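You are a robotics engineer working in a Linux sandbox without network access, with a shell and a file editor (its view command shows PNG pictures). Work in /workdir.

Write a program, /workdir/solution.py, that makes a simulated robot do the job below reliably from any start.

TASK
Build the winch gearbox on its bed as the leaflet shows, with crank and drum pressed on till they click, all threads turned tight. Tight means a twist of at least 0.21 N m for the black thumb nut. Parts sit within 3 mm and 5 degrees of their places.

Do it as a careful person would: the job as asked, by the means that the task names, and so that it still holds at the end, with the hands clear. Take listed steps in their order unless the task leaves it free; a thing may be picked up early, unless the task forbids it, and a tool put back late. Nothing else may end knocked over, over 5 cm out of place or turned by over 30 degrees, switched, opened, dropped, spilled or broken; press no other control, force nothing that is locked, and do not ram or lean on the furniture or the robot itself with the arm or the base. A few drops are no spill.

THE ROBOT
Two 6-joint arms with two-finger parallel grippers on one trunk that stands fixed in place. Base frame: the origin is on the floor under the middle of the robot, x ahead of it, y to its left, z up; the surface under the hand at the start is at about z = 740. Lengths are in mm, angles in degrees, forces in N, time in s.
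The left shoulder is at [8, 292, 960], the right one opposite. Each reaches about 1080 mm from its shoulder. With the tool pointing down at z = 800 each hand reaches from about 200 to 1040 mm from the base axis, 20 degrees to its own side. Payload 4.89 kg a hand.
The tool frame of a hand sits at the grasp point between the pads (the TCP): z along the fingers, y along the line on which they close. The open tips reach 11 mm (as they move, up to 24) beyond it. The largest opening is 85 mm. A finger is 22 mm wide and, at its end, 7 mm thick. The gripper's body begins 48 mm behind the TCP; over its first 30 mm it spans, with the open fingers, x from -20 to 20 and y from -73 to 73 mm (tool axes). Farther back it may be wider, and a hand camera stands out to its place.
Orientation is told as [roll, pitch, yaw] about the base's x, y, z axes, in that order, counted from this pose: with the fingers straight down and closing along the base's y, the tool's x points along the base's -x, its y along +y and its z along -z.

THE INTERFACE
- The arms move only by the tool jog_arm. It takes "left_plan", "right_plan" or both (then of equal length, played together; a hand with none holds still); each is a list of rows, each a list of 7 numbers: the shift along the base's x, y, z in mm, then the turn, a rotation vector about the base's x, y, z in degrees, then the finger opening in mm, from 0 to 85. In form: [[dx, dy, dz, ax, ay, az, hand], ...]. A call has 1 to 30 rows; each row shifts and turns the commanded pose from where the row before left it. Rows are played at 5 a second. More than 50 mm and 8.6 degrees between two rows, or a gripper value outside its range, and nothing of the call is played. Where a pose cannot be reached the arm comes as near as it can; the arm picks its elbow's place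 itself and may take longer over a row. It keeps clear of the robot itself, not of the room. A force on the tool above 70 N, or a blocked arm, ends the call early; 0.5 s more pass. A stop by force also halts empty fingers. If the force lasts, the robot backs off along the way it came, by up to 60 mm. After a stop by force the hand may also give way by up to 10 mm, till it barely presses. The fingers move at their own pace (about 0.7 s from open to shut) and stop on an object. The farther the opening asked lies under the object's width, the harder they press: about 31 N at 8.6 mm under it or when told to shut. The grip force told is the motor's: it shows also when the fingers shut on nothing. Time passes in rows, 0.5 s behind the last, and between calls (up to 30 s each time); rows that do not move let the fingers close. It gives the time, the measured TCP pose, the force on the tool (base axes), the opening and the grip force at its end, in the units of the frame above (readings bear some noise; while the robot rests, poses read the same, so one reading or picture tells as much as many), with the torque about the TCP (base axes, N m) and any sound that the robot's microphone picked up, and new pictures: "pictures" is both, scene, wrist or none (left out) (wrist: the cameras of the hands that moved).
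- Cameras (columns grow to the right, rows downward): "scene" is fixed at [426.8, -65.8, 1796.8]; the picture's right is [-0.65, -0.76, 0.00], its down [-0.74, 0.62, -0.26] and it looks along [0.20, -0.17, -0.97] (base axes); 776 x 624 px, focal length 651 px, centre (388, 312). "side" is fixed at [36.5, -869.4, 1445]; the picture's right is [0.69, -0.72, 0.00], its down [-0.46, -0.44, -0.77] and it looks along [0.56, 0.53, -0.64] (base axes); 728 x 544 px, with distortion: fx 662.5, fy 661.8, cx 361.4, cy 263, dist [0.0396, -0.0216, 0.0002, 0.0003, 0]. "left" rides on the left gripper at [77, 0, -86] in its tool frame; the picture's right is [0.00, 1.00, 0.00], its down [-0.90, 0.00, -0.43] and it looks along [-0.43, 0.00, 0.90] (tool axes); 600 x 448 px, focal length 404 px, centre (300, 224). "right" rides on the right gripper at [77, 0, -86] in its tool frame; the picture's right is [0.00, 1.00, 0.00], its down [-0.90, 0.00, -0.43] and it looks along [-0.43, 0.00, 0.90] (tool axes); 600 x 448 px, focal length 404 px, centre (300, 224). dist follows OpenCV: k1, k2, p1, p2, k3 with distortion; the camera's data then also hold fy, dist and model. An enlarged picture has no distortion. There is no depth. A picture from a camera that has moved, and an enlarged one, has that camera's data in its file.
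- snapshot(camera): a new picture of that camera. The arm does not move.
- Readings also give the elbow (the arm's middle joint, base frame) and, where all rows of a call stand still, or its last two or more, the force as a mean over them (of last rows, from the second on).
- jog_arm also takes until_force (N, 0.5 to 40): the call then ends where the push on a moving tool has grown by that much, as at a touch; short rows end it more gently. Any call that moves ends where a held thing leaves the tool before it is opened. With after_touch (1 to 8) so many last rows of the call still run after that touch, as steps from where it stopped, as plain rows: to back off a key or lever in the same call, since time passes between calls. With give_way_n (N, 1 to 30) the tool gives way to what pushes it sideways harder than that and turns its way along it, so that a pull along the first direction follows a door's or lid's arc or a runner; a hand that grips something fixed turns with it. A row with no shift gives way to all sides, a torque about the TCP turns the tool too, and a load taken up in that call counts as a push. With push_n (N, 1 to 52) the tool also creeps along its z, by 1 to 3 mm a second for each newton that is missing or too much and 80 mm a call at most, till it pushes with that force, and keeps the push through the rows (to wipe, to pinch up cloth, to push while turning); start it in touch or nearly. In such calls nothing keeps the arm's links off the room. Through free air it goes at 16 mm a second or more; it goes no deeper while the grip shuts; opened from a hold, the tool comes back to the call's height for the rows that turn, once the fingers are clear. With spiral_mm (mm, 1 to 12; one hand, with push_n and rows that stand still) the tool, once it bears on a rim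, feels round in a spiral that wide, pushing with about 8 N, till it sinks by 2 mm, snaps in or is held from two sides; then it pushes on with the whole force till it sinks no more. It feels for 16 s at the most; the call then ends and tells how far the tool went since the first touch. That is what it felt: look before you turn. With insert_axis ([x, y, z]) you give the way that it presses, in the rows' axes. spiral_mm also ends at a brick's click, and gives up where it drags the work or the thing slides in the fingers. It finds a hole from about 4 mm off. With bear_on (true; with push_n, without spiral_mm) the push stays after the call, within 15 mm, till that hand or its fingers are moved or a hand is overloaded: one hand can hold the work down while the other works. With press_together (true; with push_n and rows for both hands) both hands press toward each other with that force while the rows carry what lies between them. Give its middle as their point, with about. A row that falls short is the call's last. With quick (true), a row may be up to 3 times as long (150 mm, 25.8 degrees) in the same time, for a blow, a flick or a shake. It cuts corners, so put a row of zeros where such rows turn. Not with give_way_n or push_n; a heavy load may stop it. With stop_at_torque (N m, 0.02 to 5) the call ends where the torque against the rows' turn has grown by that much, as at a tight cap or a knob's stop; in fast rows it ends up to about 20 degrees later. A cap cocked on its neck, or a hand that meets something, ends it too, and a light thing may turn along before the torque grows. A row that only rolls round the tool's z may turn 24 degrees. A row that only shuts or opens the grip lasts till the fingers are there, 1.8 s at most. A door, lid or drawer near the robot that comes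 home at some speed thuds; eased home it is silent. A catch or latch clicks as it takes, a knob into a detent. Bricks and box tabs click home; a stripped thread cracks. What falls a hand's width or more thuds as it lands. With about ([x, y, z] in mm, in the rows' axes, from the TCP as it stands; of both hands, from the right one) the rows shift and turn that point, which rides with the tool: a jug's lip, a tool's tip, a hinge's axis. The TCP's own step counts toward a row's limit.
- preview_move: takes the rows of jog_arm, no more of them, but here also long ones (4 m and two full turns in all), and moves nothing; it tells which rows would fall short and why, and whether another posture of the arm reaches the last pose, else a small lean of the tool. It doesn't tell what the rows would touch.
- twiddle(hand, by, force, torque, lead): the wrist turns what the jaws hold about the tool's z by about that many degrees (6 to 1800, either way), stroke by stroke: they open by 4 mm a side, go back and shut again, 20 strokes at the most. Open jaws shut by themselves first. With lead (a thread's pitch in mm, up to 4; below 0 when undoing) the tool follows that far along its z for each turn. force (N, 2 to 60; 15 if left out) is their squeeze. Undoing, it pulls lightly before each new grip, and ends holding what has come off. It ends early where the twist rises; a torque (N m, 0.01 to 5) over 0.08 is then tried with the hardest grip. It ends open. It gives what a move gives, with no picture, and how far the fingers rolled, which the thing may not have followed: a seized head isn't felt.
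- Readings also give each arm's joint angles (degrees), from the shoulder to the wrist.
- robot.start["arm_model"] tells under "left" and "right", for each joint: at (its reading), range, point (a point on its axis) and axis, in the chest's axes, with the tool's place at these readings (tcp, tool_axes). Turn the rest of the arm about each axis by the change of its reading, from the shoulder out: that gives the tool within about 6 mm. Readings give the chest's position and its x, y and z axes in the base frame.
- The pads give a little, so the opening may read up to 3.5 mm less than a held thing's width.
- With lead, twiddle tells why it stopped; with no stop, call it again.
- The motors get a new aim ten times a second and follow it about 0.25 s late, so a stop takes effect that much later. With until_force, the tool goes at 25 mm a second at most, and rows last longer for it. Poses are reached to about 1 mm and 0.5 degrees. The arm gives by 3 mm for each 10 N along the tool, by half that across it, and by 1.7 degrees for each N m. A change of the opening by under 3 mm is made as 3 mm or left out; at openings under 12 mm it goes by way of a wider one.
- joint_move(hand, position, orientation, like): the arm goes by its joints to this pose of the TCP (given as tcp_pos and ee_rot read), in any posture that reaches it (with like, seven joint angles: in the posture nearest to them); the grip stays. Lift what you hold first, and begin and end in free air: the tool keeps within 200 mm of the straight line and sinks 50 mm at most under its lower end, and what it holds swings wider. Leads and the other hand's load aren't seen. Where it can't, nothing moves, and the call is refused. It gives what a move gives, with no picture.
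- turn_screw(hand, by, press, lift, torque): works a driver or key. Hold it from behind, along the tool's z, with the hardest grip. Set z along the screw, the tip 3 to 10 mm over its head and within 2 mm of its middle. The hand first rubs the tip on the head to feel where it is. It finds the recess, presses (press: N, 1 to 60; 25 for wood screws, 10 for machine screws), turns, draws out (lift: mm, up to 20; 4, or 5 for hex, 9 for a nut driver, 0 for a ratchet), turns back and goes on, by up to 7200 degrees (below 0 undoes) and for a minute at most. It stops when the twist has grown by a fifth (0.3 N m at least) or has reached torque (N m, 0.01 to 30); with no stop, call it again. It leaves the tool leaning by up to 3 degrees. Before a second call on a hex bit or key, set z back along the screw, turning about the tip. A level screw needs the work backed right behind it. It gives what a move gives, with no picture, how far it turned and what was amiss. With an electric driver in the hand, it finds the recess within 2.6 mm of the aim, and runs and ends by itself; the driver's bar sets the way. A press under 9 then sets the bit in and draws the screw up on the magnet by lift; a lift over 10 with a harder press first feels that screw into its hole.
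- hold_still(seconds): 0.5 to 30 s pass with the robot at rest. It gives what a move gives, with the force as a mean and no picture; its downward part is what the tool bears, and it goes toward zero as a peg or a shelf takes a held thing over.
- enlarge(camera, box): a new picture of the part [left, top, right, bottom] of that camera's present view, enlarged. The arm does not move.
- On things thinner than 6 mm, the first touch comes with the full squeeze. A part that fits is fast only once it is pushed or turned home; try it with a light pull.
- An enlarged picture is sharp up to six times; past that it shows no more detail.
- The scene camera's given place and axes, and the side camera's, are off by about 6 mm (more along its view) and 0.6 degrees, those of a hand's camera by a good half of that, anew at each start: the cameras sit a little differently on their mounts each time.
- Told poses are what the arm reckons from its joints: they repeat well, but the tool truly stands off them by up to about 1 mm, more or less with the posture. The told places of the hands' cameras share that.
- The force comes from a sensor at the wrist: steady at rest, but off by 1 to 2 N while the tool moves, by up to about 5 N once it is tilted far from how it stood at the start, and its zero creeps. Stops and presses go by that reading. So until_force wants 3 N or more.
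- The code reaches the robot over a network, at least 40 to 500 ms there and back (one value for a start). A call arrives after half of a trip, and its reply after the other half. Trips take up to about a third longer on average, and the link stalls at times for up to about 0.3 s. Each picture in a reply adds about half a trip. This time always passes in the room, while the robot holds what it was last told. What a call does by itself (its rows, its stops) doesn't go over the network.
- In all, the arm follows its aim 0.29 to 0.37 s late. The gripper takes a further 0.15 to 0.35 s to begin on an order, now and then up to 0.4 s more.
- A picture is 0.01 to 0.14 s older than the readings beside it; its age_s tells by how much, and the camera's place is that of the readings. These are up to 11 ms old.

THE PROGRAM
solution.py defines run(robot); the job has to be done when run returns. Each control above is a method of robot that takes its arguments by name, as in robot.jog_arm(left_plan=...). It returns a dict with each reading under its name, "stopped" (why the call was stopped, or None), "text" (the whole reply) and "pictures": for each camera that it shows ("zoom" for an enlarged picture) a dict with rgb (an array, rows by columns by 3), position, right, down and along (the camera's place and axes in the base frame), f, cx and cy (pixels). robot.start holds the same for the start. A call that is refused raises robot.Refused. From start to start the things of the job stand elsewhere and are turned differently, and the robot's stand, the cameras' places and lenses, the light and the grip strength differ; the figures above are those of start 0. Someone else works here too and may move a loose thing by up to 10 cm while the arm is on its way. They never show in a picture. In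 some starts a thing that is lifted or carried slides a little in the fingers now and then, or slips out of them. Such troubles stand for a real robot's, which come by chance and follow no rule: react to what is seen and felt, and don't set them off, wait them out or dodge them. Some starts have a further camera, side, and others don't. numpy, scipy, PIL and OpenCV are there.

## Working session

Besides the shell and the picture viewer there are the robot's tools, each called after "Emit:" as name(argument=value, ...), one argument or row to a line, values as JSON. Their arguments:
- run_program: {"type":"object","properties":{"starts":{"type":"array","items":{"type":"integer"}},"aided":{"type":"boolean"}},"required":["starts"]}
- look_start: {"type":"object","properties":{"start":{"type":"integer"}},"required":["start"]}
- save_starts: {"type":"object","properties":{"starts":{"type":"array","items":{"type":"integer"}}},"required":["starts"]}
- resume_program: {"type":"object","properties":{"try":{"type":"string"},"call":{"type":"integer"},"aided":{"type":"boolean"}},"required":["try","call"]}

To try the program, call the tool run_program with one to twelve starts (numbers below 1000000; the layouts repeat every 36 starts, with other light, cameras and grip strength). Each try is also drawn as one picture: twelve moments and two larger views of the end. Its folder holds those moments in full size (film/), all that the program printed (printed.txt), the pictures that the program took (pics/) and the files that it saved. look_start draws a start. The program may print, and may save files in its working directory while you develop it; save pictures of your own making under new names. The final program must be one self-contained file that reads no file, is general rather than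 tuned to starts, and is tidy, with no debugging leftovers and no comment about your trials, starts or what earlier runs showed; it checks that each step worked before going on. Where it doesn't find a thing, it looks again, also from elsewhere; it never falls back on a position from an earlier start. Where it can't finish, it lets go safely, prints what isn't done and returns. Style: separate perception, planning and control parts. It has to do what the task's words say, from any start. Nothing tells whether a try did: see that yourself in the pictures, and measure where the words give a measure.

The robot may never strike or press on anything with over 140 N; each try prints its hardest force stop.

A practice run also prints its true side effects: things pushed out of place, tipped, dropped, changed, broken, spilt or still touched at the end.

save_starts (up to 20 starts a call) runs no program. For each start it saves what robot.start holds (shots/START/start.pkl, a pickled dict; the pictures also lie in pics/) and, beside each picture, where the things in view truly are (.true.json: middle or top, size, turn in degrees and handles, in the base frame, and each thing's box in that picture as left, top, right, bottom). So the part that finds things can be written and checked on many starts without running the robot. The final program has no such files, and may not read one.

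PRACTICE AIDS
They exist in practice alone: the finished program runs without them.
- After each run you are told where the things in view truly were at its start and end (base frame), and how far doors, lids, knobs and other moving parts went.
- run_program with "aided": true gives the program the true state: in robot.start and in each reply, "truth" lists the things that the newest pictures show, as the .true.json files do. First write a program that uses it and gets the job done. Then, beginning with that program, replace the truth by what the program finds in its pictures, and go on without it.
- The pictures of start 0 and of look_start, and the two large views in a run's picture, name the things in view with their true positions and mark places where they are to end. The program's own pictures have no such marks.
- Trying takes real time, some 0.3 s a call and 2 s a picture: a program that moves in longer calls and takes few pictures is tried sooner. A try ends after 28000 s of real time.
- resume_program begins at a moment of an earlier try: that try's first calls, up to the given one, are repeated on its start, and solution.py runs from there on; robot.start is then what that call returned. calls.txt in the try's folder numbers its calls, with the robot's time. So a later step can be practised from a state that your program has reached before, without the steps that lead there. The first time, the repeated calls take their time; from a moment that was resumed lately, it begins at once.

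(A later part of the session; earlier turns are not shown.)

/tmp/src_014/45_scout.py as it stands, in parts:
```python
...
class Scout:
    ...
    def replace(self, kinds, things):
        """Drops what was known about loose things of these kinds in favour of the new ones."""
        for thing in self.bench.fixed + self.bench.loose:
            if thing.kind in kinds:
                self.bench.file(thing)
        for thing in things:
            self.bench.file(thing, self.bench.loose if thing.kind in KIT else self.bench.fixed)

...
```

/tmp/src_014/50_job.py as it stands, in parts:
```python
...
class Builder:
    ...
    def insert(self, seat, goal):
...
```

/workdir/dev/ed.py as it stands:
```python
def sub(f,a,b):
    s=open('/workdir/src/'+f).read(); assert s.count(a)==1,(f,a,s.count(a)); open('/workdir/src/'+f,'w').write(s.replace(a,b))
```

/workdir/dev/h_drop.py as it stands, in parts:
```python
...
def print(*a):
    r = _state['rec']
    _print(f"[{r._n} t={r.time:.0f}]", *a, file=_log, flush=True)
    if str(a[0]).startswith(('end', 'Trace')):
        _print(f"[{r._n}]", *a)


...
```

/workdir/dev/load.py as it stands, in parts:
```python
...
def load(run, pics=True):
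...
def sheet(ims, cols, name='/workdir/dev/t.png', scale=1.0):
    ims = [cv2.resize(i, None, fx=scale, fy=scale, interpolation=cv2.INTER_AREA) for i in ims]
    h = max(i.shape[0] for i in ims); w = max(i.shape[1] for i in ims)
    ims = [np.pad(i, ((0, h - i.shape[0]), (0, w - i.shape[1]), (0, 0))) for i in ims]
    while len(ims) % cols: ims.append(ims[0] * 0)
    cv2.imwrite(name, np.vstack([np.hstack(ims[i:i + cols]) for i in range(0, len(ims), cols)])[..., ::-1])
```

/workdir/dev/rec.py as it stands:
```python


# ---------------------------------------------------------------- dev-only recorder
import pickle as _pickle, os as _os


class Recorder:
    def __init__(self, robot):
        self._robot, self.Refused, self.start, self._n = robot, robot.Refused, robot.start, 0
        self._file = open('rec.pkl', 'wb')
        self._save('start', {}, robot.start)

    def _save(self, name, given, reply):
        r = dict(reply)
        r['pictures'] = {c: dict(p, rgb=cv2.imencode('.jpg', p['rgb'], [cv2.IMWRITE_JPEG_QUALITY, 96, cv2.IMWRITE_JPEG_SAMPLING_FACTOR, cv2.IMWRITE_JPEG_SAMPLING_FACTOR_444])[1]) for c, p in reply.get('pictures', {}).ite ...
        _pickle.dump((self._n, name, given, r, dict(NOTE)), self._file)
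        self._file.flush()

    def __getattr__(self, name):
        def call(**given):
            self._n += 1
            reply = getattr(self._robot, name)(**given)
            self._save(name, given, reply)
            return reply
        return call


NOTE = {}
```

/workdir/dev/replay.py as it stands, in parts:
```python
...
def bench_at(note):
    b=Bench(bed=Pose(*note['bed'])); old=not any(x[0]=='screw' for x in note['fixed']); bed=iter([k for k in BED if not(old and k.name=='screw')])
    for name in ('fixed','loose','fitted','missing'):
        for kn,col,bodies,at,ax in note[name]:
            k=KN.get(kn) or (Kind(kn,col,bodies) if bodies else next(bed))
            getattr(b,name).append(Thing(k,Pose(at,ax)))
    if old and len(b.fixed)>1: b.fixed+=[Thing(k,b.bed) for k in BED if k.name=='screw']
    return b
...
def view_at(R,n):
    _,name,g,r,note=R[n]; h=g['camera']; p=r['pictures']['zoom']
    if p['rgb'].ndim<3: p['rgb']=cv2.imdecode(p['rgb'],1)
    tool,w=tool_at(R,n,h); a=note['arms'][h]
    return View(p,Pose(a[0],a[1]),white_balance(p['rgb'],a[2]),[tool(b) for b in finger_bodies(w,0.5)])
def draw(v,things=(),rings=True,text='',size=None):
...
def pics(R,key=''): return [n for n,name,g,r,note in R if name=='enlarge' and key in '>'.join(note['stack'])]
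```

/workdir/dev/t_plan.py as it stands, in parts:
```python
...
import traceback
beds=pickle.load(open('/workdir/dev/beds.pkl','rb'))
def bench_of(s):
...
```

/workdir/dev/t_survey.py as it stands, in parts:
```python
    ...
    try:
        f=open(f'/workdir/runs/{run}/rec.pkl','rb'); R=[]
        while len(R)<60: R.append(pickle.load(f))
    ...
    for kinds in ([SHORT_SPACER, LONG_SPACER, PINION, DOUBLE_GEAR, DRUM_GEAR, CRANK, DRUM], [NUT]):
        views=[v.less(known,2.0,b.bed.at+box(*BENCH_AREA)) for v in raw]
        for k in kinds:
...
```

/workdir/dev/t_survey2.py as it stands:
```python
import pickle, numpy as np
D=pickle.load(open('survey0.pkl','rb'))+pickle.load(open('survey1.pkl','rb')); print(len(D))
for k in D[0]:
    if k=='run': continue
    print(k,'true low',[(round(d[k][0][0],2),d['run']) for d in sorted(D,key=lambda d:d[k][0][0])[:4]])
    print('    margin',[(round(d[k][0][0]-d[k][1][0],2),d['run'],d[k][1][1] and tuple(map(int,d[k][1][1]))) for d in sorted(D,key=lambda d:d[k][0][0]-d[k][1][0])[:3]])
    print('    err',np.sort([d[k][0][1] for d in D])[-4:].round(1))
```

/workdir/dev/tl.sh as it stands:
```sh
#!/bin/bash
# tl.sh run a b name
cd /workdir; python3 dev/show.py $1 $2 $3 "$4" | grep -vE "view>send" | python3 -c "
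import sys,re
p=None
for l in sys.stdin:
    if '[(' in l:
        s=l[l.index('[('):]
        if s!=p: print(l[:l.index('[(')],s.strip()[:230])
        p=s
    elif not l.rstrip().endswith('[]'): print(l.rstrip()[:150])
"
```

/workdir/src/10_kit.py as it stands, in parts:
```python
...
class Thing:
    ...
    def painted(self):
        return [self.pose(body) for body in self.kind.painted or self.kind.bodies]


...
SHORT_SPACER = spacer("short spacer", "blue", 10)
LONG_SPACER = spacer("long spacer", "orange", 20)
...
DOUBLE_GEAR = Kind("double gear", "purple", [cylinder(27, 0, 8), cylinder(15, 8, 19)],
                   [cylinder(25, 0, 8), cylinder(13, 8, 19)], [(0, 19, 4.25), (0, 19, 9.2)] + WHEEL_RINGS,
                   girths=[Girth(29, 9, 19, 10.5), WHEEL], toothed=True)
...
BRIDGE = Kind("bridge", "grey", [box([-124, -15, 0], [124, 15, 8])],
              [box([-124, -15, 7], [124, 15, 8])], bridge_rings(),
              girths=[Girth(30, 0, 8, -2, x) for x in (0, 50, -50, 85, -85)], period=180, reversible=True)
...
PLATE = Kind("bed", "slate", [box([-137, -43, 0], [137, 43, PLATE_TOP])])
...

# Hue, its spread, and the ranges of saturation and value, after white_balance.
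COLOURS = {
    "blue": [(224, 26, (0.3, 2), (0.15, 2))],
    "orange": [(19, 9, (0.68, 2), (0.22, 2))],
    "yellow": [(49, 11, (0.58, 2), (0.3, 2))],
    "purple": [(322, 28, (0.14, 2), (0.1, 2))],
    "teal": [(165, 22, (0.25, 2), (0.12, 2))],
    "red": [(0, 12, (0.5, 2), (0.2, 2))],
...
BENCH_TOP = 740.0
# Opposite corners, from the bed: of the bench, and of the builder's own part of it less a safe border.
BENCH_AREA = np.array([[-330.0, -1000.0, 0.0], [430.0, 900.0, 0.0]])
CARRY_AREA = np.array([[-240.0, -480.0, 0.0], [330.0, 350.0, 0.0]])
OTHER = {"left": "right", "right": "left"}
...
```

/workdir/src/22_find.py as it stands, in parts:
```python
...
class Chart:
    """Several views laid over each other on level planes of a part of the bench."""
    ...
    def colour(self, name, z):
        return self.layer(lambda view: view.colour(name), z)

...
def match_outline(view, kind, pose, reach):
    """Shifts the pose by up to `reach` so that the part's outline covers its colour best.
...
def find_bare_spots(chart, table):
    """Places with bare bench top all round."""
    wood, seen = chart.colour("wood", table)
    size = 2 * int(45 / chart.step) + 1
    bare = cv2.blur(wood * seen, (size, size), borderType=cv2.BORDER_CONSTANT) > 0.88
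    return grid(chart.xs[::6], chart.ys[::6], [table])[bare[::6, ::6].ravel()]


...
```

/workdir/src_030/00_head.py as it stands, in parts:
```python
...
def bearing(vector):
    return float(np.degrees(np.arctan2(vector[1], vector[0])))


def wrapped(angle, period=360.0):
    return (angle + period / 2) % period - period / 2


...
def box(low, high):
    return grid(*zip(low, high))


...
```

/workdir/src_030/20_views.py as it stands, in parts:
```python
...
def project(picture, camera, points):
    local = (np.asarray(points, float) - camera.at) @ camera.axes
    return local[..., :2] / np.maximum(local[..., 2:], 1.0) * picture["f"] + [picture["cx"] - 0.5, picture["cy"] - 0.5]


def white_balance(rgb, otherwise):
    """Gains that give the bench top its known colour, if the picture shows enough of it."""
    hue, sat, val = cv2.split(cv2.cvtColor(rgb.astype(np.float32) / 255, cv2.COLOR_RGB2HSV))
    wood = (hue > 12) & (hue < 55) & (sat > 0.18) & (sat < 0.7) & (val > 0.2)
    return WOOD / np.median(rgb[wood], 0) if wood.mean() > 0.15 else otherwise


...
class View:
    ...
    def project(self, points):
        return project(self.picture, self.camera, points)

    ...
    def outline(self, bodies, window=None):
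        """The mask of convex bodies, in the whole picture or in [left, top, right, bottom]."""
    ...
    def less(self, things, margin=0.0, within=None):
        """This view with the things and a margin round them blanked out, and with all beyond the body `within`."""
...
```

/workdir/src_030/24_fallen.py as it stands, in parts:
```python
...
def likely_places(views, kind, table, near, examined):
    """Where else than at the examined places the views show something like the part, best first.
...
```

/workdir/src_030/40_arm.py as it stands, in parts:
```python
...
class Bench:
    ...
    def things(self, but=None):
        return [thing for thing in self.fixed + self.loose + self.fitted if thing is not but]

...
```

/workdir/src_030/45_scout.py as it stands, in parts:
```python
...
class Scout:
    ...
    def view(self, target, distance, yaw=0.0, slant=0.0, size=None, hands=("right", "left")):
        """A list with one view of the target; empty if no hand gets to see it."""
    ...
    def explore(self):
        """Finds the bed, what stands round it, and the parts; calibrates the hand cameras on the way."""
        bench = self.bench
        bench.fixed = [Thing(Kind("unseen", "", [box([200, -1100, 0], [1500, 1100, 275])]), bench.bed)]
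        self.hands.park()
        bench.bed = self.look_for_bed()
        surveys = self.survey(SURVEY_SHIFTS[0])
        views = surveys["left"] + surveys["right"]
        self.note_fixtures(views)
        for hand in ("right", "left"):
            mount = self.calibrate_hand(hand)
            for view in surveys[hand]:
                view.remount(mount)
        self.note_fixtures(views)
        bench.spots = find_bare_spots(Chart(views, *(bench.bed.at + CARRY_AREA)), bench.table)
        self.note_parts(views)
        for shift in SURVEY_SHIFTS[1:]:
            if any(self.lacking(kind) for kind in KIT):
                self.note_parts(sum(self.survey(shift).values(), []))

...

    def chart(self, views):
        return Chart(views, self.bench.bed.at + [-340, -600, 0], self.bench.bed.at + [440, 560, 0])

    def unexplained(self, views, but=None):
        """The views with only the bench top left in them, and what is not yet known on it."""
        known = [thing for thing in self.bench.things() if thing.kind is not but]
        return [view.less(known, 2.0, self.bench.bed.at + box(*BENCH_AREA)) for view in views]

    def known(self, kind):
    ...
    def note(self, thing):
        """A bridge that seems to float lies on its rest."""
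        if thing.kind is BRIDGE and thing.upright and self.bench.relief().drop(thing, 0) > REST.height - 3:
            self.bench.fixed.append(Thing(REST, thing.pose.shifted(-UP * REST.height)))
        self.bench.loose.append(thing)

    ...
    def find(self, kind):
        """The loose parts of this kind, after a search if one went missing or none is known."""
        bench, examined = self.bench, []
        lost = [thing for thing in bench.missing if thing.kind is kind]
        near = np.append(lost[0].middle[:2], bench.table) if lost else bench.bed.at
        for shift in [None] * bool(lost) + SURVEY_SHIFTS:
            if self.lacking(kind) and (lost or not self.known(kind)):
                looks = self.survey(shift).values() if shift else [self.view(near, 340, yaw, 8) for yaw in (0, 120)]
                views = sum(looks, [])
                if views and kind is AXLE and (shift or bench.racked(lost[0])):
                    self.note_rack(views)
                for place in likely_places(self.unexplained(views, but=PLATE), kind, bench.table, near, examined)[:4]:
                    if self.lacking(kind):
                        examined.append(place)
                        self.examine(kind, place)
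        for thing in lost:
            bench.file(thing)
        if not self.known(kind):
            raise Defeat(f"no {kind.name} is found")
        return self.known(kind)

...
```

```bash
cd /workdir/dev; cat > /tmp/e6.py <<'EOF'
import sys; sys.path.insert(0,'/workdir/dev')
from ed import sub
sub('10_kit.py','''# Opposite corners, from the bed: of the bench, and of the builder's own part of it less a safe border.
BENCH_AREA = np.array([[-330.0, -1000.0, 0.0], [430.0, 900.0, 0.0]])
''','''# Opposite corners, from the bed: of the bench, of the builder's own part of it, and of that less a safe border.
BENCH_AREA = np.array([[-330.0, -1000.0, 0.0], [430.0, 900.0, 0.0]])
OWN_AREA = np.array([[-340.0, -600.0, 0.0], [440.0, 560.0, 0.0]])
''')
sub('45_scout.py','''find_bare_spots(Chart(views, *(bench.bed.at + CARRY_AREA)), bench.table)''','''find_bare_spots(self.chart(views, CARRY_AREA), bench.table)''')
sub('45_scout.py','''    def chart(self, views):
        return Chart(views, self.bench.bed.at + [-340, -600, 0], self.bench.bed.at + [440, 560, 0])

    def unexplained(self, views, but=None):
        """The views with only the bench top left in them, and what is not yet known on it."""
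        known = [thing for thing in self.bench.things() if thing.kind is not but]
        return [view.less(known, 2.0, self.bench.bed.at + box(*BENCH_AREA)) for view in views]
''','''    def chart(self, views, area=OWN_AREA):
        return Chart(views, *(self.bench.bed.at + area))

    def unexplained(self, views, area=OWN_AREA, but=None):
        """The views with only that area of the bench top left in them, and what is not yet known on it."""
        known = [thing for thing in self.bench.things() if thing.kind is not but]
        return [view.less(known, 2.0, self.bench.bed.at + box(*area)) for view in views]
''')
sub('45_scout.py','''                for place in likely_places(self.unexplained(views, but=PLATE), kind, bench.table, near, examined)[:4]:
''','''                views = self.unexplained(views, BENCH_AREA, but=PLATE)
                for place in likely_places(views, kind, bench.table, near, examined)[:4]:
''')
EOF
python3 /tmp/e6.py; sed -i 's/box(\*BENCH_AREA)/box(*OWN_AREA)/' t_survey.py; (python3 t_survey.py 0 014 015 016 017 018 019 028 030 & python3 t_survey.py 1 014 015 016 017 018 019 028 030; wait) 2>&1 | tail -5; python3 t_survey2.py | grep -v err
```

```text
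90
short spacer true low [(0.65, '016_start13'), (0.66, '030_start13'), (0.67, '019_start48'), (0.67, '018_start42')]
    margin [(0.65, '016_start13', None), (0.66, '030_start13', None), (0.67, '019_start48', None)]
long spacer true low [(0.59, '028_start60'), (0.65, '017_start24'), (0.68, '016_start2'), (0.69, '030_start2')]
    margin [(0.59, '028_start60', None), (0.65, '017_start24', None), (0.68, '016_start2', None)]
crank pinion true low [(0.72, '028_start64'), (0.73, '017_start30'), (0.75, '030_start6'), (0.76, '014_start0')]
    margin [(0.1, '028_start64', (-141, -203)), (0.12, '030_start6', (-121, -356)), (0.13, '014_start18', (-153, -220))]
double gear true low [(0.64, '028_start60'), (0.76, '017_start24'), (0.78, '028_start65'), (0.78, '015_start11')]
    margin [(0.64, '028_start60', None), (0.76, '017_start24', None), (0.78, '028_start65', None)]
drum gear true low [(0.8, '017_start22'), (0.81, '030_start13'), (0.81, '016_start13'), (0.82, '018_start43')]
    margin [(0.27, '019_start36', (152, -238)), (0.28, '017_start22', (-97, -123)), (0.28, '018_start35', (-89, -152))]
crank true low [(0.44, '014_start15'), (0.45, '016_start15'), (0.7, '015_start14'), (0.71, '019_start56')]
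    margin [(0.03, '014_start15', (128, 304)), (0.04, '016_start15', (128, 305)), (0.28, '019_start36', (189, 321))]
drum true low [(0.83, '016_start13'), (0.84, '015_start11'), (0.84, '014_start11'), (0.84, '030_start13')]
    margin [(0.28, '016_start13', (-164, 108)), (0.29, '030_start13', (-164, 107)), (0.31, '017_start9', (-154, 153))]
thumb nut true low [(0.7, '018_start43'), (0.7, '017_start7'), (0.71, '030_start11'), (0.71, '018_start25')]
    margin [(0.7, '018_start43', None), (0.7, '017_start7', None), (0.71, '030_start11', None)]
```

```bash
cd /workdir/dev; ls ../shots | wc -l; python3 - <<'EOF'
from replay import *
ims=[]
for run in ('028_start60','017_start24','030_start13','030_start2'):
    f=open(f'/workdir/runs/{run}/rec.pkl','rb'); R=[]
    while len(R)<60: R.append(pickle.load(f))
    ns=[n for n in pics(R,'survey') if n<45][:9]; note=R[-1][4]
    for n in ns: R[n][4]['arms']={h:(note['arms'][h][0],note['arms'][h][1],*R[n][4]['arms'][h][2:]) for h in('left','right')}
    b=bench_at(note)
    for t in b.loose:
        if t.kind in (LONG_SPACER,DOUBLE_GEAR,SHORT_SPACER):
            best=None
            for n in ns:
                v=view_at(R,n); p,s=match_outline(v,t.kind,t.pose,6)
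                if best is None or s>best[0]: best=(s,n,v,p)
            s,n,v,p=best; px=v.project(Thing(t.kind,p).middle).astype(int)
            h=36
            c=np.pad(np.uint8(np.clip(v.rgb*255,0,255)),((h,h),(h,h),(0,0)))[px[1]:px[1]+2*h,px[0]:px[0]+2*h]
            m=np.pad(np.uint8(v.colour(t.kind.colour)*255),h)[px[1]:px[1]+2*h,px[0]:px[0]+2*h]
            im=cv2.resize(np.hstack([c,np.dstack([m]*3)]),None,fx=2.4,fy=2.4,interpolation=cv2.INTER_NEAREST); cv2.putText(im,f'{run[4:]} {s:.2f}',(4,16),0,.55,(255,255,0),2); ims.append(im)
            mk=v.outline(Thing(t.kind,p).painted())>0; hsv=cv2.cvtColor(cv2.GaussianBlur(v.rgb,(0,0),.7),cv2.COLOR_RGB2HSV)[mk]
            print(run,t.kind.name,round(s,2),'hue',np.percentile(wrapped(hsv[:,0]-COLOURS[t.kind.colour][0][0]),[10,50,90]).round(0),'sat',np.percentile(hsv[:,1],[10,50,90]),'val',np.percentile(hsv[:,2],[10,50,90]))
sheet(ims,4)
EOF
```

```text
36
028_start60 double gear 0.81 hue [14. 16. 47.] sat [0.39 0.44 0.5 ] val [0.28 0.37 0.44]
028_start60 short spacer 0.69 hue [ -5.   1. 149.] sat [0.12 0.4  0.54] val [0.28 0.45 0.55]
028_start60 double gear 0.64 hue [23. 27. 51.] sat [0.19 0.25 0.31] val [0.34 0.47 0.56]
028_start60 long spacer 0.59 hue [2. 3. 6.] sat [0.59 0.69 0.79] val [0.31 0.61 0.74]
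017_start24 double gear 0.83 hue [12. 16. 45.] sat [0.4  0.46 0.52] val [0.26 0.36 0.44]
017_start24 double gear 0.76 hue [20. 25. 48.] sat [0.21 0.28 0.34] val [0.32 0.45 0.55]
017_start24 short spacer 0.71 hue [ -6.  -2. 150.] sat [0.13 0.41 0.54] val [0.24 0.46 0.56]
017_start24 long spacer 0.65 hue [1. 4. 5.] sat [0.63 0.69 0.83] val [0.27 0.6  0.77]
030_start13 double gear 0.88 hue [11. 16. 62.] sat [0.44 0.5  0.58] val [0.21 0.28 0.39]
030_start13 double gear 0.84 hue [12. 14. 32.] sat [0.38 0.44 0.5 ] val [0.24 0.36 0.47]
030_start13 long spacer 0.78 hue [3. 4. 6.] sat [0.64 0.76 0.9 ] val [0.39 0.5  0.67]
030_start13 short spacer 0.66 hue [ -5.   1. 154.] sat [0.16 0.41 0.55] val [0.27 0.38 0.45]
030_start2 double gear 0.88 hue [12. 15. 35.] sat [0.26 0.34 0.47] val [0.26 0.42 0.56]
030_start2 double gear 0.87 hue [ 9. 13. 40.] sat [0.4  0.47 0.56] val [0.25 0.39 0.51]
030_start2 short spacer 0.75 hue [ -5.  -1. 124.] sat [0.14 0.47 0.58] val [0.28 0.44 0.55]
030_start2 long spacer 0.69 hue [2. 3. 6.] sat [0.62 0.71 0.86] val [0.3  0.59 0.74]
```

View /workdir/dev/t.png

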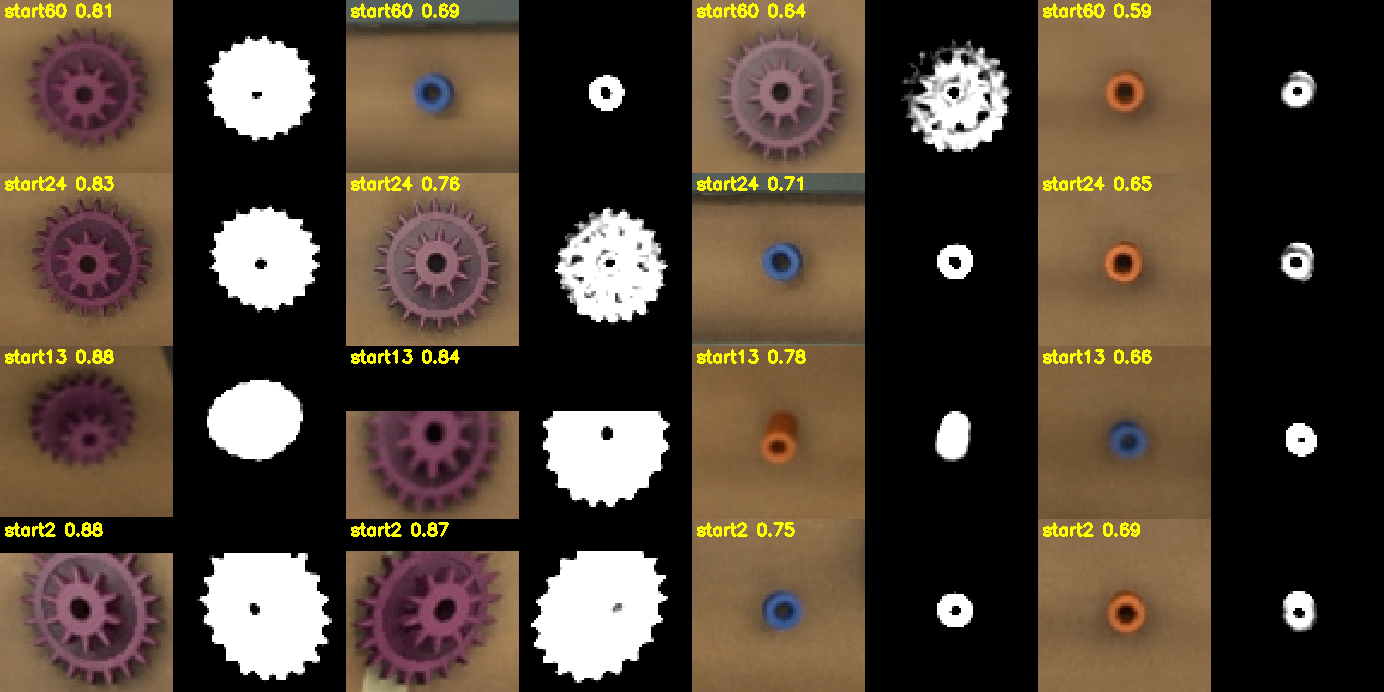

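```bash
cd /workdir/dev; cat > /tmp/e7.py <<'EOF'
import sys; sys.path.insert(0,'/workdir/dev')
from ed import sub
sub('10_kit.py','''    "orange": [(19, 9, (0.68, 2), (0.22, 2))],
''','''    "orange": [(19, 9, (0.68, 2), (0.22, 2)), (18, 7, (0.58, 2), (0.5, 2))],
''')
sub('10_kit.py','''    "purple": [(322, 28, (0.14, 2), (0.1, 2))],
''','''    "purple": [(322, 28, (0.14, 2), (0.1, 2)), (345, 17, (0.12, 0.34), (0.3, 2))],
''')
sub('10_kit.py','''# Hue, its spread, and the ranges of saturation and value, after white_balance.
''','''# Hue, its spread, and the ranges of saturation and value, after white_balance. A second entry is for glare or shade.
''')
EOF
python3 /tmp/e7.py; (python3 t_survey.py 0 014 015 016 017 018 019 028 030 & python3 t_survey.py 1 014 015 016 017 018 019 028 030; wait) 2>&1 | tail -5; python3 t_survey2.py | grep -A2 "spacer\|double"; cat t_cases.py | head -40
```

```text
short spacer true low [(0.65, '016_start13'), (0.66, '030_start13'), (0.67, '019_start48'), (0.67, '018_start42')]
    margin [(0.65, '016_start13', None), (0.66, '030_start13', None), (0.67, '019_start48', None)]
    err [3.5 4.3 4.5 5. ]
long spacer true low [(0.78, '019_start41'), (0.78, '016_start19'), (0.82, '017_start7'), (0.82, '017_start29')]
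    margin [(0.78, '019_start41', None), (0.78, '016_start19', None), (0.82, '017_start7', None)]
    err [3.2 3.2 3.3 3.3]
--
double gear true low [(0.79, '015_start11'), (0.79, '014_start11'), (0.79, '030_start11'), (0.8, '028_start68')]
    margin [(0.79, '015_start11', None), (0.79, '014_start11', None), (0.79, '030_start11', None)]
    err [3.6 3.9 3.9 4. ]
from replay import *
CASES=pickle.load(open('/workdir/dev/cases.pkl','rb'))
def get(key):
    c=CASES[key]; vs=[]
    for h,p,(at,ax,w),arms in c['views']:
        p=dict(p,rgb=cv2.imdecode(p['rgb'],1)); a=arms[h]; tool=Pose(at,ax)
        vs.append(View(p,Pose(a[0],a[1]),white_balance(p['rgb'],a[2]),[tool(b) for b in finger_bodies(w,0.5)]))
    return bench_at(c['note']),KN[c['kind']],vs,c['place'],c['truth']
def judge(key):
    b,kind,vs,place,tr=get(key); t0=time.process_time(); t=find_pose(vs,kind,place,b.things(),b.relief().levels); dt=time.process_time()-t0
    if not tr: return (None if t is None else f'{key} FALSE {kind.name} {b.bed.inverse()(t.middle).round()} {t.tilt:.0f}'),dt
    head=f"{key} {kind.name} {b.bed.inverse()(tr['centre']).round()} tilt {tr['tilt']}"
    if t is None: return head+' MISSED',dt
    pts=np.vstack(kind.bodies); mid=t.pose((pts.min(0)+pts.max(0))/2); e=mid-tr['centre']; tt=min(tr['tilt'],180-tr['tilt']) if kind.reversible else tr['tilt']
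    return (None if np.linalg.norm(e)<3.5 and abs(t.tilt-tt)<8 else head+f' OFF {e.round()} {t.tilt:.0f}'),dt
if __name__=='__main__':
    from multiprocessing import Pool
    keys=[k for k,v in CASES.items() if len(sys.argv)<2 or any(a in v['kind'] or a in k for a in sys.argv[1:])]
    cv2.setNumThreads(1)
    res=Pool(2).map(judge,keys,1)
    for m,_ in res:
        if m: print(m)
    print(len(keys),'cases,',sum(bool(CASES[k]['truth']) for k in keys),'with truth,',sum(bool(m) for m,_ in res),'bad; cpu',np.round([np.mean([d for _,d in res]),max(d for _,d in res)],1))
```

```bash
cd /workdir/dev; head -30 mkcases.py; python3 mkcases.py 028 030 2>&1 | tail -2; python3 t_cases.py "long spacer" "double gear" | tail -20; cp ../src/10_kit.py /tmp/new_kit.py; python3 - <<'EOF'
s=open('/tmp/new_kit.py').read().replace(', (18, 7, (0.58, 2), (0.5, 2))','').replace(', (345, 17, (0.12, 0.34), (0.3, 2))','')
open('/workdir/src/10_kit.py','w').write(s)
EOF
echo OLD; python3 t_cases.py "long spacer" "double gear" | tail -20; cp /tmp/new_kit.py ../src/10_kit.py
```

```text
from t_exam import *
import os
out=pickle.load(open('cases.pkl','rb')) if os.path.exists('cases.pkl') else {}
for d in sorted(sum([glob.glob('/workdir/runs/'+a+'*') for a in sys.argv[1:]],[])):
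    run=d.split('/')[-1]; R=run_of(run); seen=[]; empt=0
    for g in groups(R):
        if len(g)<2: continue
        b,kind,vs,place,tr=case(run,g)
        key=(kind.name,)+(tuple(np.round(tr['centre'])) if tr else tuple(np.round(place/40)))
        if seen.count(key)>=(2 if tr else 1) or (not tr and empt>=6): continue
        seen.append(key); empt+=not tr
        out[f'{run}:{g[0]}']=dict(note=R[g[0]][4],kind=kind.name,place=place,truth=tr,views=[(R[n][2]['camera'],dict(R[n][3]['pictures']['zoom'],rgb=cv2.imencode('.jpg',R[n][3]['pictures']['zoom']['rgb'],[1,97,cv2.IMWRITE_JPEG_SAMPLING_FACTOR, cv2.IMWRITE_JPEG_SAMPLING_FACTOR_444])[1]),(lambda t:(t[0].at,t[0].axes,t[1]))(tool_at(R,n,R[n][2]['camera'])),R[n][4]['arms']) for n in g])
pickle.dump(out,open('cases.pkl','wb')); print(len(out),Counter((v['kind'],bool(v['truth'])) for v in out.values()))
606 Counter({('axle', True): 78, ('thumb nut', True): 75, ('crank', True): 75, ('axle', False): 65, ('double gear', True): 65, ('bridge', True): 46, ('drum gear', True): 34, ('thumb nut', False): 33, ('short spacer', True): 31, ('drum', True): 25, ('crank pinion', True): 23, ('long spacer', True): 22, ('double gear', False): 11, ('bridge', False): 6, ('long spacer', False): 5, ('crank pinion', False): 4, ('short spacer', False): 3, ('drum gear', False): 3, ('drum', False): 2})
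017_start21:364 double gear [-86. -95.  10.] tilt 0 OFF [-25.  24.  -0.] 180
017_start21:384 double gear [-143.  -96.   15.] tilt 11 OFF [ 20. -34.  -5.] 0
017_start21:399 double gear [-143.  -96.   15.] tilt 11 OFF [ 20. -34.  -5.] 0
017_start21:419 double gear [-146.  -70.   10.] tilt 0 OFF [-26.  22.  -6.] 180
017_start21:443 double gear [-145.  -70.   10.] tilt 0 OFF [-5. 12. 12.] 3
017_start22:322 FALSE double gear [22.  7. 74.] 39
017_start24:196 FALSE long spacer [157.  91.  10.] 0
017_start28:225 FALSE long spacer [256. 141.  10.] 0
017_start28:339 FALSE double gear [16.  3. 76.] 33
017_start29:334 FALSE double gear [-39. -95.   9.] 0
017_start29:367 FALSE double gear [-142.  100.    9.] 0
019_start39:257 double gear [-80.  65.  16.] tilt 15 OFF [ 1.  0. -0.] 24
019_start47:234 FALSE double gear [ -38. -173.    9.] 0
019_start47:275 FALSE double gear [17.  3. 75.] 24
030_start10:273 FALSE double gear [-100. -120.   10.] 0
030_start10:328 FALSE double gear [15.  1. 76.] 32
030_start5:241 FALSE long spacer [  25. -136.   10.] 0
030_start5:314 FALSE double gear [-13. -66.  16.] 23
030_start5:335 FALSE double gear [   1. -131.   10.] 0
103 cases, 87 with truth, 24 bad; cpu [0.9 1.5]
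OLD
017_start21:364 double gear [-86. -95.  10.] tilt 0 OFF [-27.  26.  -6.] 170
017_start21:384 double gear [-143.  -96.   15.] tilt 11 OFF [ 4. -9. -5.] 180
017_start21:399 double gear [-143.  -96.   15.] tilt 11 OFF [ 4. -9. -5.] 180
017_start21:419 double gear [-146.  -70.   10.] tilt 0 OFF [-27.  22.  -6.] 178
017_start21:443 double gear [-145.  -70.   10.] tilt 0 OFF [-7. 14. -0.] 180
017_start22:322 FALSE double gear [21.  6. 74.] 41
017_start24:196 FALSE long spacer [157.  91.  10.] 0
017_start28:225 FALSE long spacer [256. 141.  10.] 0
017_start28:339 FALSE double gear [16.  3. 75.] 34
017_start29:334 FALSE double gear [-40. -95.   9.] 0
017_start29:367 FALSE double gear [-142.  100.    9.] 0
019_start39:257 double gear [-80.  65.  16.] tilt 15 OFF [ 1. -0.  0.] 25
019_start47:234 FALSE double gear [ -38. -173.    9.] 0
019_start47:275 FALSE double gear [17.  3. 75.] 24
030_start10:273 FALSE double gear [-100. -120.   10.] 0
030_start10:328 FALSE double gear [15.  1. 76.] 32
030_start5:241 FALSE long spacer [  25. -136.   10.] 0
030_start5:314 FALSE double gear [-13. -65.  16.] 16
030_start5:335 FALSE double gear [   0. -131.   10.] 0
103 cases, 87 with truth, 24 bad; cpu [0.9 1.5]
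```

```bash
cd /workdir; grep -n "bridge" runs/030_start12/log.txt | cut -c1-100; dev/tl.sh 030_start12 283 520 "bearing bridge" | grep -v "travel>jog\|pick>jog" | cut -c1-170 | head -40; cd dev; python3 - <<'EOF'
from replay import *
R=load('030_start12',False); prev=None
for n in range(283,520):
    for k in('loose','missing','fixed'):
        for t in R[n][4][k]:
            if t[0]=='bridge' and k=='loose':
                s=(t[3].round(0).tolist(),round(bearing(t[4][:,0])),round(np.degrees(np.arccos(min(1,t[4][2,2])))))
                if s!=prev: print(n,s,[x[3].round(0).tolist() for x in R[n][4]['fixed'] if x[0]=='bridge rest'])
                prev=s
print([t for t in R[290][3]['truth'] if 'bridge' in t['name']])
ns=[n for n in pics(R) if n>292][:8]
sheet([draw(view_at(R,n),[(t,(255,0,0)) for t in bench_at(R[n+1][4]).loose+bench_at(R[n+1][4]).missing if t.kind is BRIDGE],text=str(n)+R[n][4]['stack'][-3],size=420) for n in ns],4)
EOF
```

```text
14:[282 t=740] bridge: injected drop
15:[290 t=759] bridge: it is not on its seat
16:[305 t=804] bridge: it is no longer where it was seen
17:[319 t=846] bridge: it is no longer where it was seen
18:[351 t=938] bridge: it is no longer where it was seen
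19:[366 t=982] bridge: it is no longer where it was seen
20:[380 t=1019] bridge: it is no longer where it was seen
21:[394 t=1054] bridge: it is no longer where it was seen
22:[408 t=1093] bridge: it is no longer where it was seen
23:[422 t=1132] bridge: it is no longer where it was seen
24:[467 t=1257] done: bridge
283 r let_go>grip>jog_arm 1r[0 0 0 0 0 0]40  -> 879.4 -244.3 854.6 | 12 -0 -90 w 40.0 F -0 -1 -0
284 _seat>height_on_pin>look  [([994.0, -255.0, 753.0], -54.0, 173)]
333 r plan>drag>feel>jog_arm 11r[-0 -0 -35 0 -0 -0]0 until_=8.0 -> 981.8 -253.8 782.5 | 0 20 -150 w 0.0 F 0 -1 2
334 r plan>drag>jog_arm 12r[35 35 0 0 0 0]0 push_n=6 -> 1016.0 -219.3 781.1 | 0 20 -150 w 0.0 F -1 -3 6
335 r an>drag>back_off>jog_arm 7r[-22 -13 70 0 0 0]0  -> 994.7 -231.2 848.2 | 0 20 -150 w 0.0 F 0 -1 -0
336 r an>drag>back_off>jog_arm 4r[-1 -1 3 0 -0 -0]0  -> 994.1 -232.4 851.4 | 0 20 -150 w 0.0 F 0 -1 0
338 plan>find>view>look  [([1024.0, -224.0, 752.0], -48.0, 166)]
437 r pick>feel>jog_arm 13r[13 -7 -38 -0 0 0]52 until_=8.0 -> 1019.5 -222.4 777.2 | -8 20 129 w 51.9 F -1 -1 1
438 r pick>grip>jog_arm 1r[0 0 0 0 0 0]0  -> 1019.5 -222.3 777.1 | -8 20 129 w 30.4 F -1 -1 1
441 r place>lower>feel>jog_arm 6r[1 -0 -19 0 -0 -0]0 until_=8.0 -> 737.5 -219.7 770.4 | -0 22 90 w 30.4 F -2 -1 1 row 6: touch; the commanded pose now
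442 r ace>release>grip>jog_arm 1r[0 0 0 0 0 0]40  -> 737.6 -219.7 770.6 | -0 22 90 w 40.0 F -1 -1 1
443 r release>back_off>jog_arm 7r[-0 29 69 0 0 0]40  -> 737.5 -190.9 839.7 | -0 22 90 w 40.0 F -1 -1 1
445 plan>find>view>look  [([738.0, -225.0, 744.0], -90.0, 180)]
459 r pick>feel>jog_arm 13r[-0 0 -40 0 -0 0]52 until_=8.0 -> 737.7 -223.9 765.4 | -0 0 -90 w 52.4 F 0 -0 1
460 r pick>grip>jog_arm 1r[0 0 0 0 0 0]0  -> 737.7 -223.8 765.5 | -0 0 -90 w 30.0 F 0 -0 1
462 r place>lower>feel>jog_arm 14r[-0 -0 -43 -0 0 0]0 until_=8.0 -> 882.2 -248.4 826.5 | 0 0 -90 w 30.0 F -0 -1 2 row 14: touch; the commanded pose no
463 r ace>release>grip>jog_arm 1r[0 0 0 0 0 0]40  -> 882.2 -248.3 826.5 | 0 0 -90 w 40.0 F 0 -1 1
464 r release>back_off>jog_arm 7r[-0 -0 75 0 0 0]40  -> 882.4 -248.4 900.5 | 0 0 -90 w 40.0 F 0 -0 0
465 _seat>height_on_pin>look  [([882.0, -249.0, 805.0], -90.0, 180)]
471 r pick>feel>jog_arm 13r[0 -0 -40 0 0 -0]51 until_=8.0 -> 790.1 -350.7 766.2 | 0 -0 15 w 51.2 F 0 -0 1
472 r pick>grip>jog_arm 1r[0 0 0 0 0 0]0  -> 790.1 -350.7 766.2 | 0 -0 15 w 30.0 F 0 -0 1
475 r let_go>grip>jog_arm 1r[0 0 0 0 0 0]39  -> 883.2 -140.3 865.1 | -0 0 15 w 38.8 F 0 -0 0
480 r screw>feel>jog_arm 8r[-0 -0 -25 0 -0 -0]39 until_=8.0 -> 882.9 -139.3 842.6 | -0 -0 -95 w 39.6 F 0 -0 1
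481 r screw 1r[0 0 0 0 0 0]0 by=1800 lead=1.25 torque=0.3 -> 882.0 -140.5 841.1 | 1 0 -145 w 44.0 F 0 -0 1
482 r screw 1r[0 0 0 0 0 0]0 by=1800 lead=1.25 torque=0.3 -> 881.3 -141.1 838.1 | -0 -0 -145 w 44.0 F 0 -0 1
483 r screw 1r[0 0 0 0 0 0]0 by=1800 lead=1.25 torque=0.3 -> 881.8 -140.7 837.7 | -1 -0 -53 w 44.0 F 0 -0 1 the twist at the wrist rose to the torque 
484 r screw>grip>jog_arm 1r[0 0 0 0 0 0]39  -> 881.8 -140.7 837.7 | -1 -0 -53 w 39.2 F 0 -0 1
485 r screw>back_off>jog_arm 7r[0 1 75 0 0 0]39  -> 881.9 -139.7 912.4 | -1 -0 -53 w 39.2 F -0 -1 1
492 r pick>feel>jog_arm 13r[-1 -0 -40 0 -0 0]51 until_=8.0 -> 811.0 -252.4 766.5 | 0 -0 -0 w 51.2 F 0 -1 1
493 r pick>grip>jog_arm 1r[0 0 0 0 0 0]0  -> 811.0 -252.3 766.6 | 0 -0 -0 w 29.3 F 0 -1 1
496 r let_go>grip>jog_arm 1r[0 0 0 0 0 0]39  -> 840.5 -339.8 853.4 | 0 -0 -0 w 38.8 F -0 -0 0
519 r pick>feel>jog_arm 13r[25 20 -24 -0 -0 0]51 until_=8.0 -> 789.3 -366.7 764.0 | -0 52 -142 w 51.2 F 0 -0 1
520 r pick>grip>jog_arm 1r[0 0 0 0 0 0]0  -> 790.1 -366.7 764.2 | -0 53 -142 w 30.0 F 1 0 2
303 ([992.0, -253.0, 752.0], 125, 0) [[1000.0, -296.0, 740.0]]
318 ([992.0, -253.0, 752.0], -55, 0) [[1000.0, -296.0, 740.0]]
349 ([1022.0, -224.0, 752.0], 132, 0) [[1000.0, -296.0, 740.0]]
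364 ([1022.0, -224.0, 752.0], 131, 0) [[1000.0, -296.0, 740.0]]
379 ([1022.0, -224.0, 752.0], -49, 0) [[1000.0, -296.0, 740.0]]
407 ([1023.0, -224.0, 752.0], 131, 0) [[1000.0, -296.0, 740.0]]
421 ([1023.0, -224.0, 752.0], -49, 0) [[1000.0, -296.0, 740.0]]
435 ([1024.0, -222.0, 749.0], 132, 8) [[1000.0, -296.0, 740.0]]
456 ([738.0, -224.0, 740.0], -90, 0) [[1000.0, -296.0, 740.0]]
[{'name': 'bearing bridge', 'centre': [994.0, -255.0, 753.0], 'size': [248.0, 30.0, 8.0], 'yaw': -54.0, 'tilt': 173, 'foot_top_z': [740.0, 765.0]}, {'name': 'bridge rest', 'centre': [1001.0, -298.0, 746.0], 'size': [178.0, 48.0, 12.0], 'yaw': -95.0, 'tilt': 0, 'foot_top_z': [740.0, 752.0]}]
```

View /workdir/dev/t.png

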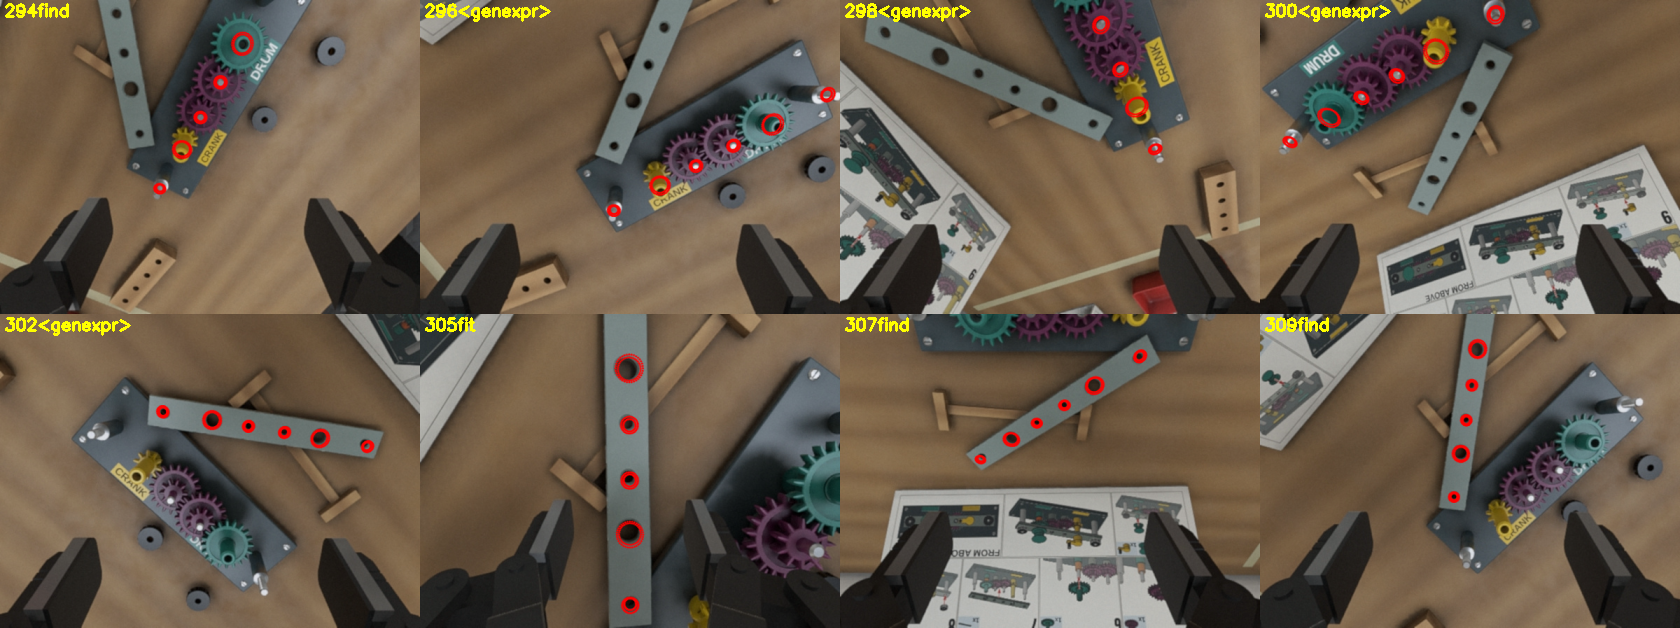

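```bash
cd /workdir; ls; cat mk.sh; wc -l src/*; ls dev
```

```text
dev
mk.sh
pics
runs
shots
solution.py
src
src_016
src_017
src_019
src_030
start0
#!/bin/bash
# mk.sh [harness]: builds solution.py from src/, with a dev harness appended if one is named
cd /workdir
python3 - "$@" <<'PY'
import glob, sys
text = "\n\n".join(open(f).read().rstrip("\n") + "\n" for f in sorted(glob.glob("src/*.py")))
if len(sys.argv) > 1:
    text += open("dev/rec.py").read() + "\n" + open(sys.argv[1]).read()
open("solution.py", "w").write(text)
compile(text, "solution.py", "exec")
PY
  117 src/00_head.py
  208 src/10_kit.py
  235 src/20_views.py
  231 src/22_find.py
  173 src/24_fallen.py
  445 src/30_plan.py
  173 src/40_arm.py
  193 src/45_scout.py
  244 src/50_job.py
 2019 total
bed.png
beds.pkl
cal009.pkl
cases.pkl
colours.py
ed.py
geo.py
h_carry.py
h_collect.py
h_drop.py
h_main.py
h_phys.py
h_res.py
layouts.py
load.py
mkcases.py
mkres.py
p5.py
parts.png
rec.py
replay.py
scenes0.png
scenes1.png
scenes2.png
scenes3.png
show.py
survey0.pkl
survey1.pkl
t.png
t2.png
t_axle.py
t_bridge.py
t_cal.py
t_cases.py
t_cplan.py
t_drag.py
t_drops.py
t_exam.py
t_fallen.py
t_find.py
t_geo.py
t_geo2.py
t_geo3.py
t_held.py
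t_moved.py
t_moves.py
t_near.py
t_plan.py
t_rec.py
t_seat.py
t_seat2.py
t_show.py
t_show2.py
t_slide.py
t_spots.py
t_survey.py
t_survey2.py
t_twins.py
t_twins2.py
t_twins3.py
t_x.py
tl.sh
twins0.pkl
twins1.pkl
```

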